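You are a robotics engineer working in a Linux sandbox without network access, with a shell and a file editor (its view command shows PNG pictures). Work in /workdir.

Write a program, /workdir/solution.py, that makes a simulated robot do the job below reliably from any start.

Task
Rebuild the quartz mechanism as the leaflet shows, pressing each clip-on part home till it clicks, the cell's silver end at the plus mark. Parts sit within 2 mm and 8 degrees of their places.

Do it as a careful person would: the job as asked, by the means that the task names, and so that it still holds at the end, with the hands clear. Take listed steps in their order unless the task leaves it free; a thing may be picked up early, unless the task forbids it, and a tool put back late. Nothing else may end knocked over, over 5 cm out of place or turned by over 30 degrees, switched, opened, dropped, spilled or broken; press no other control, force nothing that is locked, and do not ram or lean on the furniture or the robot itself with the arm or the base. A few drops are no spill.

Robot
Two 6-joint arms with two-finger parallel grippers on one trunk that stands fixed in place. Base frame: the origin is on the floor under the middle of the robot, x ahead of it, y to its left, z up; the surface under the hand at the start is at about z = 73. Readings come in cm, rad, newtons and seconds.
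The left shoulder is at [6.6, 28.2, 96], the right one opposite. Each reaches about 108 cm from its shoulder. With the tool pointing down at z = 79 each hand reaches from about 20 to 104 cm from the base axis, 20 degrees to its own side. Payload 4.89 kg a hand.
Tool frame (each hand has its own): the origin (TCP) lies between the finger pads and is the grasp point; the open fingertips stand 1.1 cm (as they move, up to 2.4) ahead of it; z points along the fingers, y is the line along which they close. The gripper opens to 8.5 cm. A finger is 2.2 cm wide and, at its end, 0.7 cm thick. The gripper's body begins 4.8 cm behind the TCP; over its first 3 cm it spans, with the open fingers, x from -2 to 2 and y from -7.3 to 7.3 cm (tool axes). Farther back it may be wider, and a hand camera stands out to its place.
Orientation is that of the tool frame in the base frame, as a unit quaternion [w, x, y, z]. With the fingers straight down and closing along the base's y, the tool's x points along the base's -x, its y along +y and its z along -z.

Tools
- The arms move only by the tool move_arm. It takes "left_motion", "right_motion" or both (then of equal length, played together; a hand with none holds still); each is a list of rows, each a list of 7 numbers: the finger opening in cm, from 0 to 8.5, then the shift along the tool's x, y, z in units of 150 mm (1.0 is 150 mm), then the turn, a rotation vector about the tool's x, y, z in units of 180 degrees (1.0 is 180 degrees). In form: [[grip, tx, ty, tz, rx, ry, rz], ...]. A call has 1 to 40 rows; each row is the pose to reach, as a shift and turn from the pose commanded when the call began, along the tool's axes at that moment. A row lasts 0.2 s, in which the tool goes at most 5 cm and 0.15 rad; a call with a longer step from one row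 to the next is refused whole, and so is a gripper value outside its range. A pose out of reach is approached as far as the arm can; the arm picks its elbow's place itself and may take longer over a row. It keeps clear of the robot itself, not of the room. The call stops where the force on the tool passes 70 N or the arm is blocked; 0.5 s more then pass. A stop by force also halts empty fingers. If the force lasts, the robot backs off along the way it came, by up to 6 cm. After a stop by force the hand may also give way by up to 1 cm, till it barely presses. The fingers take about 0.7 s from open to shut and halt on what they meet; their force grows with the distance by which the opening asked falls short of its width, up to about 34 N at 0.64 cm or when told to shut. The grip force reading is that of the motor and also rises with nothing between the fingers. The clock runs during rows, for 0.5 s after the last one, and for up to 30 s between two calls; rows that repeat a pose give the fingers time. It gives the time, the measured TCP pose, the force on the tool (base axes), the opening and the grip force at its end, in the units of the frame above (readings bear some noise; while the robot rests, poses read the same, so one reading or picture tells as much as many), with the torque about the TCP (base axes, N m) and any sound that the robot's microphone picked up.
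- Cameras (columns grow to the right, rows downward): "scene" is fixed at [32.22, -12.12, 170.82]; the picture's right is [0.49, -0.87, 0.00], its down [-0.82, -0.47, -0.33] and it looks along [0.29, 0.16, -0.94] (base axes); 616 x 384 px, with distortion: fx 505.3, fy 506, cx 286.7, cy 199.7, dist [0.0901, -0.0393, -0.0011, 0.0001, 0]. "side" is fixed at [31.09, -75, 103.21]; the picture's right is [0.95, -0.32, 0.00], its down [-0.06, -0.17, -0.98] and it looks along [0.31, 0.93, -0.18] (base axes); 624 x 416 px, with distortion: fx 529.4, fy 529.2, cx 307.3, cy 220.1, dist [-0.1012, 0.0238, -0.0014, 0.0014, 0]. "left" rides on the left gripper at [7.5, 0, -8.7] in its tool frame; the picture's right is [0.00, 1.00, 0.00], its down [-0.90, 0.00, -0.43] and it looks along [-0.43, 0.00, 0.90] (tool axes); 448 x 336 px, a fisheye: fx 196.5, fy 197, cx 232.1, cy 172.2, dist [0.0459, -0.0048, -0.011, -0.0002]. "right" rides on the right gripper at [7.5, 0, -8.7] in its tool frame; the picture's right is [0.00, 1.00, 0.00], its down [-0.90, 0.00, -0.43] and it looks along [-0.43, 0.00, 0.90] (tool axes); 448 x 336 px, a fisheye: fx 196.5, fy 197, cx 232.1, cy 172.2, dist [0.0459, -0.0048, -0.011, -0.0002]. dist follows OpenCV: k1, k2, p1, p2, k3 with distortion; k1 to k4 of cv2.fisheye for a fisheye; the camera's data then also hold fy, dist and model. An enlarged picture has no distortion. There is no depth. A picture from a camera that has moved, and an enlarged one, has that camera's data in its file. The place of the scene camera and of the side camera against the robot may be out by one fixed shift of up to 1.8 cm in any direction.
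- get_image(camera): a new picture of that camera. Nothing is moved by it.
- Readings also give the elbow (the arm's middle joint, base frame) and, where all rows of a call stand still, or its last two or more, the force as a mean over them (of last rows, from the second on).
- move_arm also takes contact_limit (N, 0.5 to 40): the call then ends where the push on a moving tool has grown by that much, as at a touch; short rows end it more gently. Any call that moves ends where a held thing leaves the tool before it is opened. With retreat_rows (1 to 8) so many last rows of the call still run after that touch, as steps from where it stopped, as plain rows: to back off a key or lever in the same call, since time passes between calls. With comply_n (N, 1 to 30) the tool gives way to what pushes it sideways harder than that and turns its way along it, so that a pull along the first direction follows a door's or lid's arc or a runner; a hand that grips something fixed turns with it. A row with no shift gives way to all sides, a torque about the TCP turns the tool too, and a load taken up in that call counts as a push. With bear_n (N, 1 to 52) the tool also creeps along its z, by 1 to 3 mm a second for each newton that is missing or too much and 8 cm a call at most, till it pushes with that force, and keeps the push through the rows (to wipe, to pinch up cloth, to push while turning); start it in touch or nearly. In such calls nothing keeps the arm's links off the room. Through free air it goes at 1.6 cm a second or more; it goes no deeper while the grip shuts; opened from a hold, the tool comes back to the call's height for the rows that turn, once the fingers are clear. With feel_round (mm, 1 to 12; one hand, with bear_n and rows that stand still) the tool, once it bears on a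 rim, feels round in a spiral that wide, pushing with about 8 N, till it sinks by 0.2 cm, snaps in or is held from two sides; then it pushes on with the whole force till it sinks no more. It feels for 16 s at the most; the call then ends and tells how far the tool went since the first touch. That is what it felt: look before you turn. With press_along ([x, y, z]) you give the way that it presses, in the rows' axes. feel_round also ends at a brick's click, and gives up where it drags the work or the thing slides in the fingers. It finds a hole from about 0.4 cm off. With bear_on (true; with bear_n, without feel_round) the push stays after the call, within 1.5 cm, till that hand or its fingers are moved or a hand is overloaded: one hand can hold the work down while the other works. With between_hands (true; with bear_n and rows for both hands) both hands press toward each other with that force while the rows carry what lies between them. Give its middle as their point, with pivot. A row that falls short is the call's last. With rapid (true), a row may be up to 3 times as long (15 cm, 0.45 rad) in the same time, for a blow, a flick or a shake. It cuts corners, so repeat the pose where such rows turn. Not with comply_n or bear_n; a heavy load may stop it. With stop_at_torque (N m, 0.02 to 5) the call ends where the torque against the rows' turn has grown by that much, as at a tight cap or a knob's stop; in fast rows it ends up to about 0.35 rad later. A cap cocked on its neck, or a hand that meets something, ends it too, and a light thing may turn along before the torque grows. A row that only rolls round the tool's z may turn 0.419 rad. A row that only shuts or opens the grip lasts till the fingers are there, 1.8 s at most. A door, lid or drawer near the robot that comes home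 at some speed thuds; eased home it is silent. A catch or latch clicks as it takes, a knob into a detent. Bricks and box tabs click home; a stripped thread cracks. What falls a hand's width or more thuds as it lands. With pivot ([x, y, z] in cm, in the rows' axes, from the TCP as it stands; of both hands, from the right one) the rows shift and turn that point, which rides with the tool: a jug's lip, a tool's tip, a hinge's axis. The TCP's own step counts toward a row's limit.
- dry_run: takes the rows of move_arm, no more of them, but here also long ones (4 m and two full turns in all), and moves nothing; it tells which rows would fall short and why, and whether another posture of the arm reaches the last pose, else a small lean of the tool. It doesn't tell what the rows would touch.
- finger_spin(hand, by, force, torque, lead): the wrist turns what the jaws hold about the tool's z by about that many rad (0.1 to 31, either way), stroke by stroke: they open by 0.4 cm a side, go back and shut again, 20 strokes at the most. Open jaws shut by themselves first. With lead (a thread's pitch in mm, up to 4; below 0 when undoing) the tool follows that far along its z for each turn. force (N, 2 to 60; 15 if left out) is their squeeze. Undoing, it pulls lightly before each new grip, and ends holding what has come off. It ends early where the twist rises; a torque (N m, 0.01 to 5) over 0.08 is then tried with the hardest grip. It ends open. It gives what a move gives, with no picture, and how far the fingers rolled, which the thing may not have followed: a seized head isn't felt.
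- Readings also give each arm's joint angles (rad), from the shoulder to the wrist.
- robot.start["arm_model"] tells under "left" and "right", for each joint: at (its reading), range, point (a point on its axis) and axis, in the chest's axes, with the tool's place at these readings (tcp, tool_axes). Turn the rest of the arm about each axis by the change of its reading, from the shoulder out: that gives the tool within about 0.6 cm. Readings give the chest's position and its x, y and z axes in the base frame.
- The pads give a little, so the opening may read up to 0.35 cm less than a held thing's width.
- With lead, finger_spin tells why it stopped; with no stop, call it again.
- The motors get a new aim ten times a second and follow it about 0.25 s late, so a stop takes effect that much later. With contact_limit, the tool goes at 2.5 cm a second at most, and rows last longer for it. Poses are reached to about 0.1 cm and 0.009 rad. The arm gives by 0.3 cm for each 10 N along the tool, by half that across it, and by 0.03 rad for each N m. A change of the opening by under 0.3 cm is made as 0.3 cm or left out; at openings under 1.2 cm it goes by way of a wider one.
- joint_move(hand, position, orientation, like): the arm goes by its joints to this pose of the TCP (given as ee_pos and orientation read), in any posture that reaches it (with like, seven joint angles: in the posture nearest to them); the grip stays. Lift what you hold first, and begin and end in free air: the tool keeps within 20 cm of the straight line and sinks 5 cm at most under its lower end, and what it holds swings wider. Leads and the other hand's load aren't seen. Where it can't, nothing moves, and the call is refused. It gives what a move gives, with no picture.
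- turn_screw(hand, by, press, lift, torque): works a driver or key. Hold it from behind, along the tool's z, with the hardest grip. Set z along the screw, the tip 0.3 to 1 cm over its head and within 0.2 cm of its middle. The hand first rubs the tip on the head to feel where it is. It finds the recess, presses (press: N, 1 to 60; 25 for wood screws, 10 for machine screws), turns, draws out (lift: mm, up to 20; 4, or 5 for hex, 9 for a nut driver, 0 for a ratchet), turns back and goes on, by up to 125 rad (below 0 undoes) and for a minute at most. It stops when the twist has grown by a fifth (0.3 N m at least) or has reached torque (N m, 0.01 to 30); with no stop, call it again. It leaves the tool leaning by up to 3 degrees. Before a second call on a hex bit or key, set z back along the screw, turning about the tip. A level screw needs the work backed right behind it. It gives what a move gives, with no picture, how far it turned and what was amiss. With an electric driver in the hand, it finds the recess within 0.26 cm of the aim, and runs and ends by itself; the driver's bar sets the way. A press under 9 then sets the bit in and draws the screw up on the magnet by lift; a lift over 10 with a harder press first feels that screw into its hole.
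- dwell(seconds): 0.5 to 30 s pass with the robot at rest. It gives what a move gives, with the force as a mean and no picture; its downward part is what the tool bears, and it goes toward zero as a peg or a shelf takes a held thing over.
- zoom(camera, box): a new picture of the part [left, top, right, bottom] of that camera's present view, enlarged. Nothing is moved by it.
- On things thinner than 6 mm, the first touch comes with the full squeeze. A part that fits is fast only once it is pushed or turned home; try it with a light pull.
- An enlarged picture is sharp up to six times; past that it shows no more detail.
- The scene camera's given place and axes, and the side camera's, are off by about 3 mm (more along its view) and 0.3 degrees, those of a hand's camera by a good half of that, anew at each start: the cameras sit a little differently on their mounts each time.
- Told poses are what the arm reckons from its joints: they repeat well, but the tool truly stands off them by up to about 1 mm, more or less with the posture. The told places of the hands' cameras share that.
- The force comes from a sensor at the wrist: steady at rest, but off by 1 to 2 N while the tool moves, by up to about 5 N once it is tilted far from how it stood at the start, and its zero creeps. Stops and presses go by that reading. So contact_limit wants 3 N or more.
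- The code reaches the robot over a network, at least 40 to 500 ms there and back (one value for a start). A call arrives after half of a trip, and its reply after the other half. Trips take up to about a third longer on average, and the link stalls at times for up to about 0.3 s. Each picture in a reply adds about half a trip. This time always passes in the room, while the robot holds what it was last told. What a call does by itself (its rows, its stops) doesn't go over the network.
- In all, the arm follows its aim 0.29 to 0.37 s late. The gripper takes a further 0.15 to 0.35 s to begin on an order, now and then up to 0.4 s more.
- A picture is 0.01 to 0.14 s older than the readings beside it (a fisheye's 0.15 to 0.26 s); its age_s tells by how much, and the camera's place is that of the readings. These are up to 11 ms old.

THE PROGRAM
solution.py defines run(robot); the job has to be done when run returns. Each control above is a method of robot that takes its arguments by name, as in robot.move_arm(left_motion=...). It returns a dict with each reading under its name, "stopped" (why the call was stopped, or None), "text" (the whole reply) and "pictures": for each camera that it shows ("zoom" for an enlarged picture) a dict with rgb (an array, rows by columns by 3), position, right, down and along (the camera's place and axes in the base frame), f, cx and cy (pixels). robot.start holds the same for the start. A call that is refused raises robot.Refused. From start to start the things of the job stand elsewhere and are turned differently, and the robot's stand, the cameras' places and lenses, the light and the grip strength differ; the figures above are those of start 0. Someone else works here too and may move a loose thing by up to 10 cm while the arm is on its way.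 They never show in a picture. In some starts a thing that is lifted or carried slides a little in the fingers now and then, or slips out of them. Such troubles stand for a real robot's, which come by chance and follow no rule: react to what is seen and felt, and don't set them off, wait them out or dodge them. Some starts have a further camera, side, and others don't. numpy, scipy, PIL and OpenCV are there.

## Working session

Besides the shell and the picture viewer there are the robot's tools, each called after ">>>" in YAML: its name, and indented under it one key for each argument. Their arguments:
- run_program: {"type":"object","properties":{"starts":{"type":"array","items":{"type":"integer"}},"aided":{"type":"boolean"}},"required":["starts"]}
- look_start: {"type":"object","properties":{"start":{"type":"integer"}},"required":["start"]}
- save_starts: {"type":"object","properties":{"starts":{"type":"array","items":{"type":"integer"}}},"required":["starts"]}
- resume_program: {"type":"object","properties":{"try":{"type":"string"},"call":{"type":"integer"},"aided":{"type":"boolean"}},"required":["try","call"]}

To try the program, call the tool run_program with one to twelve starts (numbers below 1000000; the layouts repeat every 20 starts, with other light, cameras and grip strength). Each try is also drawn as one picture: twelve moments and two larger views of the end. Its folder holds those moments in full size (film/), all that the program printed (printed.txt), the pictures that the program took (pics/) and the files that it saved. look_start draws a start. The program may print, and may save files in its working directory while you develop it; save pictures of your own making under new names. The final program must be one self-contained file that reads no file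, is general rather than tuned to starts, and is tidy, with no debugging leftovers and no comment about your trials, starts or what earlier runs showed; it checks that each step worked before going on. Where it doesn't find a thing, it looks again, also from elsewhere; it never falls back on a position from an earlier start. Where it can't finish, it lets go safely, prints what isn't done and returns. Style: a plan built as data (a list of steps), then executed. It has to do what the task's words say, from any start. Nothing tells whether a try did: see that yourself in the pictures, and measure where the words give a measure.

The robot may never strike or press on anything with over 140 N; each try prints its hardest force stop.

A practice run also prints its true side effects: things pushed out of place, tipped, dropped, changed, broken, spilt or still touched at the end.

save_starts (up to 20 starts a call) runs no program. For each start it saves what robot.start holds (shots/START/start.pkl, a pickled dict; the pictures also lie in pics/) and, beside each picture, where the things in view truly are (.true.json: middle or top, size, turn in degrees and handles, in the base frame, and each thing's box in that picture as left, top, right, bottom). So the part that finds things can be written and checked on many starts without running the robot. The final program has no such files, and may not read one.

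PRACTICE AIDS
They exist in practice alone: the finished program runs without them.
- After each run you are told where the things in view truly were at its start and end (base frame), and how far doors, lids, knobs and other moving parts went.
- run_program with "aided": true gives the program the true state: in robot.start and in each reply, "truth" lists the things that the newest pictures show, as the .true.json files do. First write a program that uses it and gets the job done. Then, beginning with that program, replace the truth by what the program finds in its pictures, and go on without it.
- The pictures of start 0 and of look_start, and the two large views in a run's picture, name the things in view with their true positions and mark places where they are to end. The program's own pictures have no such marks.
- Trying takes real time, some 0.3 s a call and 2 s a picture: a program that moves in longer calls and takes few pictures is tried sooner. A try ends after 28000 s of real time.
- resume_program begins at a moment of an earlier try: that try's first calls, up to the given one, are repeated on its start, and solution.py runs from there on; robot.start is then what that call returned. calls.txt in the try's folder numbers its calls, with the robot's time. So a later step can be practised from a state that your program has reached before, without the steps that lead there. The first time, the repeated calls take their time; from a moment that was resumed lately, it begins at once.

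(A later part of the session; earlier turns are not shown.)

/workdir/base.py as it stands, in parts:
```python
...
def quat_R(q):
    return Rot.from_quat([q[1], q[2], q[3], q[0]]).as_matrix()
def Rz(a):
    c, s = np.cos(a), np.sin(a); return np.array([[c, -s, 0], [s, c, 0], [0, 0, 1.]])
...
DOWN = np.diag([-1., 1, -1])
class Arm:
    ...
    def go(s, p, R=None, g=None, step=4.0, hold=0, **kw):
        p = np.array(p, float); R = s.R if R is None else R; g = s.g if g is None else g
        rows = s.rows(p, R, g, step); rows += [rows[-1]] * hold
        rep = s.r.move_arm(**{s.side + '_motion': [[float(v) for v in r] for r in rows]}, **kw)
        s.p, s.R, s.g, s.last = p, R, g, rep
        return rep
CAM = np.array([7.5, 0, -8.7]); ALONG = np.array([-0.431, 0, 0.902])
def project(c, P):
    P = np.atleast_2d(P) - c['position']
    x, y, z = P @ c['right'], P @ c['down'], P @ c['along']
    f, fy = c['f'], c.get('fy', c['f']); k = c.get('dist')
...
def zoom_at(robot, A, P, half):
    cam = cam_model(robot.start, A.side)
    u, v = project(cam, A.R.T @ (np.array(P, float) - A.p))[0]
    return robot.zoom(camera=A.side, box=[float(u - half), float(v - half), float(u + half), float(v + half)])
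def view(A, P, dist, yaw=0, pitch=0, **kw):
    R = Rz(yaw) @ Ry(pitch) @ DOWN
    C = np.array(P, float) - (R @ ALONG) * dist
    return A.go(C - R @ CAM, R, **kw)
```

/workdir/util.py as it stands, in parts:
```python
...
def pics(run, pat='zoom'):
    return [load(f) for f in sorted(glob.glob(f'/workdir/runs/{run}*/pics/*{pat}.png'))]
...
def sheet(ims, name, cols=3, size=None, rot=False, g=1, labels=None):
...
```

View /workdir/v/a.png

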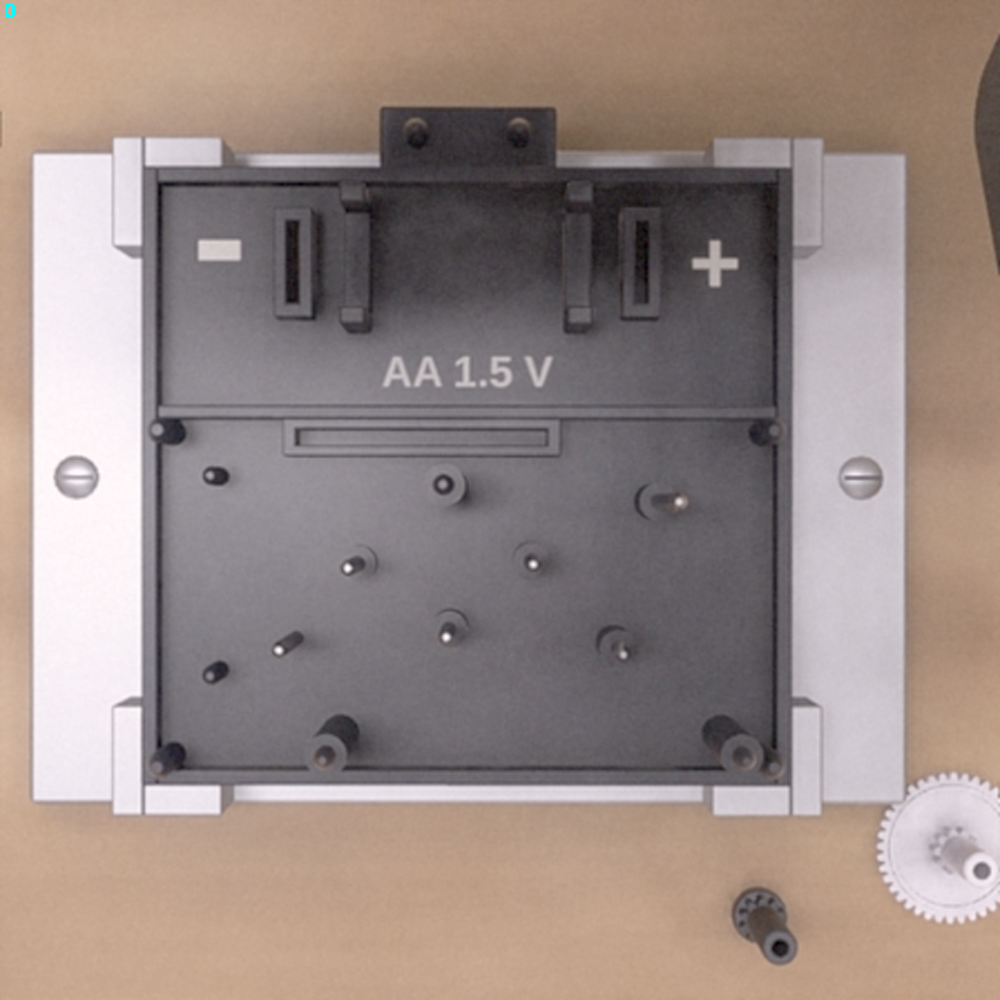

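View /workdir/v/c.png

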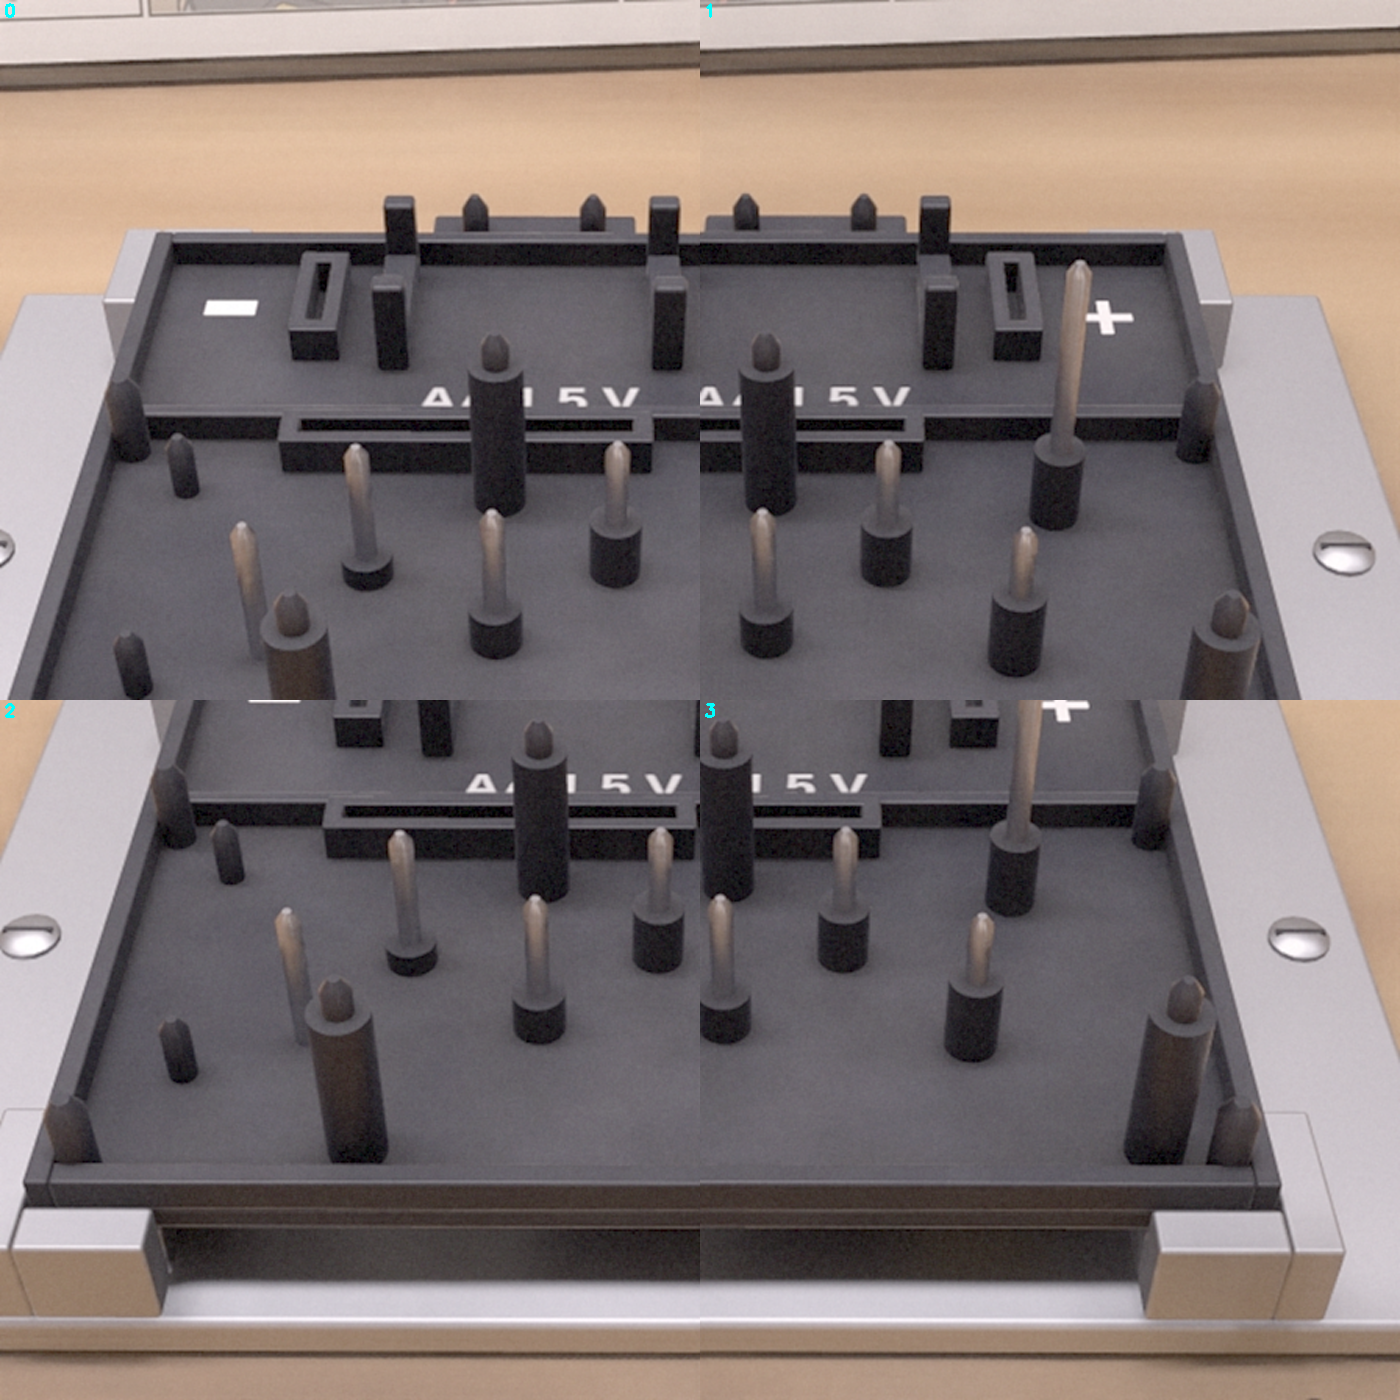

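```bash
cd /workdir; python3 -c "
from util import *
P=pics('004')[29:]
sheet([p['rgb'] for p in P[:12]],'a',3,448,True,0.7)
"
```

```text
(no output)
```

View /workdir/v/a.png

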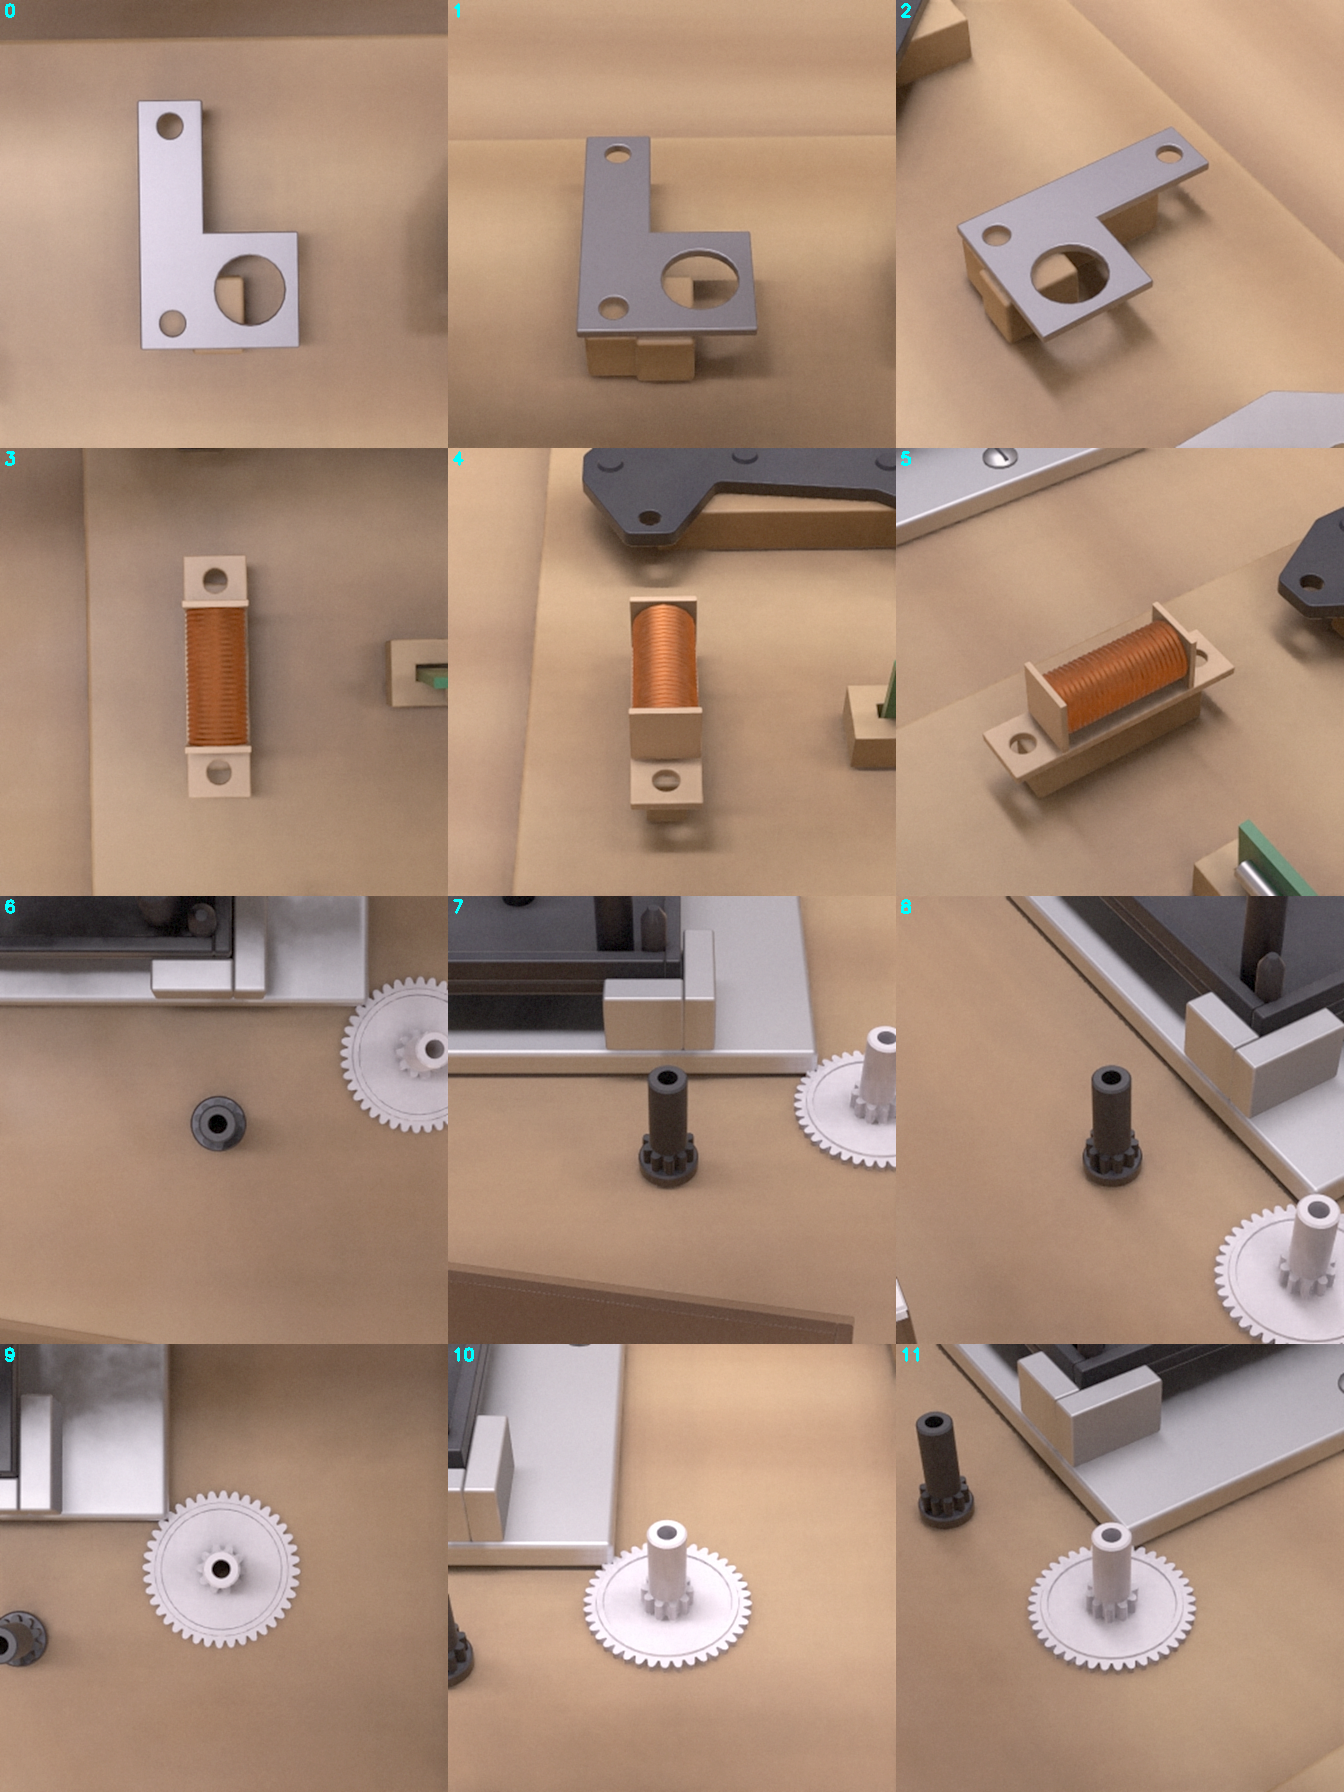

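```bash
cd /workdir; python3 - <<'EOF'
s=open('base.py').read()
s=s.replace("""        s.p, s.R, s.g, s.last = p, R, g, rep
""","""        s.p, s.R, s.g, s.last = p, R, g, rep
        m = np.array(rep[s.side + '_ee_pos'])
        if rep['stopped'] or np.linalg.norm(m - p) > 0.4:
            print('resync', rep['stopped'], (m - p).round(2), rep['text'][:300] if not rep['stopped'] else '')
            s.p, s.R = m, quat_R(rep[s.side + '_orientation'])
""")
open('base.py','w').write(s)
EOF
cat base.py > solution.py; cat >> solution.py <<'EOF'
def run(robot):
    A = Arm(robot, 'right'); L = Arm(robot, 'left')
    def shots(A, P, views, half, offs=((0, 0),)):
        for dist, yaw, pitch in views:
            view(A, P, dist, yaw, pitch, hold=2)
            for o in offs:
                rep = zoom_at(robot, A, P + np.array([*o, 0]), half)
            print(P, dist, yaw, pitch, A.last['stopped'], A.last[A.side + '_ee_pos'], rep['text'])
    for P in [(67, 23.9, 73.7), (55.5, 31.6, 75.5), (58.9, 21.1, 75.4), (51.9, 24.6, 75.4), (53.8, 28, 75.4)]:
        shots(L, np.array(P), [(18, 0, 0.3), (17, 0, -0.3), (18, -1.0, -0.6)], 37)
    L.go([50, 48, 108], DOWN)
    for P in [(61.6, -11.9, 74.9), (67.7, -9, 75), (61.9, -17.5, 74.9), (62, -21.8, 74.9), (50.6, 6.2, 74.1), (81.7, -17.5, 73.6), (68.1, -21.8, 75), (42, 6, 73.7)]:
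        big = P[0] in (67.7, 50.6)
        if P[0] > 80: A.go([65, -24, 95], DOWN); P = np.array(P); shots(A, P, [(18, 0, 0.2), (18, 0, 0), (18, 0, -0.5)], 37); A.go([65, -24, 95], DOWN); continue
        shots(A, np.array(P), [(18, 0, 0.445), (17, 0, -0.3), (18, 1.0, -0.5)], 68 if P[0] == 50.6 else 50 if big else 37)
    # fingers, seen by the other hand
    A.go([45, -10, 95], DOWN)
    A.go([45, 0, 90], Rz(np.pi / 2) @ DOWN)
    view(L, [45, 0, 91], 25, -np.pi / 2, -1.12, hold=2)
    print(L.last['text'])
    for g in (8.5, 6, 4, 3, 2, 1, 0):
        rep = A.go(A.p, g=g, hold=5)
        print(g, rep['right_finger_gap'], rep['right_gripper_force'], rep['right_ee_pos'])
        zoom_at(robot, L, [45, 0, 91], 50)
        robot.get_image(camera='right')
    A.go(A.p, DOWN, hold=3)
    zoom_at(robot, L, [45, 0, 91], 50)
    zoom_at(robot, L, [44, 0, 98], 90)
    zoom_at(robot, A, [45, 0, 89.5], 50)
EOF
```

```text
(no output)
```

>>> run_program:
  starts: [0]

```text
start 0: the program ran to its end; ended at 197 s after 109 calls; force stops 0; side effects: none; picture: runs/005_start0/film.png
truly, at the start (base frame, cm): stator plate middle [68.3, -16.7, 75.0], turned -89.0 degrees; copper coil middle [61.8, -6.7, 75.5], turned -89.0 degrees; rotor middle [56.8, 2.9, 73.9], turned -164.0 degrees; white gear middle [57.9, -0.3, 73.8], turned 29.0 degrees; yellow gear middle [67.0, 23.9, 73.7], turned 88.0 degrees; blue gear middle [55.5, 31.6, 75.5], turned -72.0 degrees; red gear middle [58.9, 21.1, 75.4], turned -72.0 degrees; green gear middle [51.9, 24.6, 75.4], turned -72.0 degrees; circuit card middle [61.6, -11.9, 74.9], turned -89.0 degrees; bridge plate middle [67.7, -9.0, 75.0], turned -89.0 degrees; gold contact middle [61.9, -17.5, 74.9],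 turned -89.0 degrees; silver contact middle [62.0, -21.8, 74.9], turned -89.0 degrees; smoky cover middle [50.6, 6.2, 74.1], turned -99.0 degrees; setting wheel middle [81.7, -17.5, 73.6], turned 29.0 degrees; hanger plate middle [68.1, -21.8, 75.0], turned -89.0 degrees; red cell middle [42.0, 6.0, 73.7], turned -36.0 degrees
truly, at the end (base frame, cm): stator plate middle [68.3, -16.7, 75.0], turned -89.0 degrees; copper coil middle [61.8, -6.7, 75.5], turned -89.0 degrees; rotor middle [56.8, 2.9, 73.9], turned -164.0 degrees; white gear middle [57.9, -0.3, 73.8], turned 29.0 degrees; yellow gear middle [67.0, 23.9, 73.7], turned 88.0 degrees; blue gear middle [55.5, 31.6, 75.5], turned -72.0 degrees; red gear middle [58.9, 21.1, 75.4], turned -72.0 degrees; green gear middle [51.9, 24.6, 75.4], turned -72.0 degrees; circuit card middle [61.6, -11.9, 74.9], turned -89.0 degrees; bridge plate middle [67.7, -9.0, 75.0], turned -89.0 degrees; gold contact middle [61.9, -17.5, 74.9], turned -89.0 degrees; silver contact middle [62.0, -21.8, 74.9], turned -89.0 degrees; smoky cover middle [50.6, 6.2, 74.1], turned -99.0 degrees; setting wheel middle [81.7, -17.5, 73.6], turned 29.0 degrees; hanger plate middle [68.1, -21.8, 75.0], turned -89.0 degrees; red cell middle [42.0, 6.0, 73.7], turned -36.0 degrees
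 74.9] 17 0 -0.3 None [60.22, -21.81, 81.3] 5.92 times; it has an f, cx and cy of its own
[ 62.  -21.8  74.9] 18 1.0 -0.5 None [59.94, -25.08, 81.39] 5.92 times; it has an f, cx and cy of its own
[50.6  6.2 74.1] 18 0 0.445 None [53.58, 6.21, 81.0] 3.06 times; it has an f, cx and cy of its own
[50.6  6.2 74.1] 17 0 -0.3 None [48.82, 6.19, 80.48] 3.06 times; it has an f, cx and cy of its own
[50.6  6.2 74.1] 18 1.0 -0.5 None [48.57, 3.0, 80.58] 3.06 times; it has an f, cx and cy of its own
[ 81.7 -17.5  73.6] 18 0 0.2 None [82.96, -17.46, 81.0] 5.92 times; it has an f, cx and cy of its own
[ 81.7 -17.5  73.6] 18 0 0 None [81.48, -17.47, 81.19] 5.92 times; it has an f, cx and cy of its own
[ 81.7 -17.5  73.6] 18 0 -0.5 None [77.88, -17.49, 80.14] 5.92 times; it has an f, cx and cy of its own
[ 68.1 -21.8  75. ] 18 0 0.445 None [71.07, -21.81, 81.88] 5.92 times; it has an f, cx and cy of its own
[ 68.1 -21.8  75. ] 17 0 -0.3 None [66.29, -21.8, 81.42] 5.92 times; it has an f, cx and cy of its own
[ 68.1 -21.8  75. ] 18 1.0 -0.5 None [65.99, -25.04, 81.45] 5.92 times; it has an f, cx and cy of its own
[42.   6.  73.7] 18 0 0.445 None [44.96, 6.04, 80.62] 5.92 times; it has an f, cx and cy of its own
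[42.   6.  73.7] 17 0 -0.3 None [40.16, 5.96, 80.09] 5.92 times; it has an f, cx and cy of its own
[42.   6.  73.7] 18 1.0 -0.5 None [40.0, 2.75, 80.23] 5.92 times; it has an f, cx and cy of its own
clock: 162.5
left_ee_pos: [44.96, 13.89, 94.09]
left_orientation: [0.376, 0.599, 0.6, -0.375]
left_contact_force: [-2.0, 1.3, 1.1]
left_mean force: [-2.18, 0.53, 1.01]
left_moment: [0.04, -0.02, 0.24]
left_finger_gap: 8.53
left_gripper_force: 0.0
left_joint angles: [-0.185, 0.065, 0.0, 2.386, 2.091, 0.485, -1.974]
left_elbow: [8.81, 41.81, 138.41]
right_ee_pos: [45.03, -0.02, 90.0]
right_orientation: [-0.001, -0.706, 0.708, 0.0]
right_contact_force: [-0.5, 0.1, 0.8]
right_mean force: [-0.05, -0.05, 0.62]
right_moment: [0.0, -0.1, 0.03]
right_finger_gap: 8.53
right_gripper_force: 0.0
right_joint angles: [0.586, 0.321, 0.0, 1.848, 2.168, 1.571, -0.983]
right_elbow: [16.8, -34.01, 136.29]
left joints allow a turn about the tool's z of: [1.047, -5.061]
chest position: [-0.01, 0.01, 95.99]
chest axes: [[1.0, 0.0, 0.0], [0.0, 1.0, 0.0], [0.0, 0.0, 1.0]]
8.5 8.53 0.0 [45.03, -0.01, 90.0]
6 6.05 0.1 [45.03, -0.01, 90.0]
4 4.05 0.0 [45.03, -0.01, 90.0]
3 3.03 0.1 [45.03, -0.01, 90.0]
2 2.04 0.0 [45.03, -0.01, 90.0]
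1 1.05 0.1 [45.03, -0.01, 90.0]
0 0.0 24.9 [45.03, -0.01, 90.0]
```

```bash
cd /workdir; grep -c resync runs/005*/printed.txt; python3 -c "
from util import *
P=pics('005'); print(len(P))
sheet([p['rgb'][74:374,74:374] for p in P[:15]],'a',6,300,True,0.7)
sheet([p['rgb'] for p in P[15:39]],'b',6,330,True,0.7)
sheet([p['rgb'] for p in P[39:]],'c',5,400,True,0.5)
"
```

```text
0
49
```

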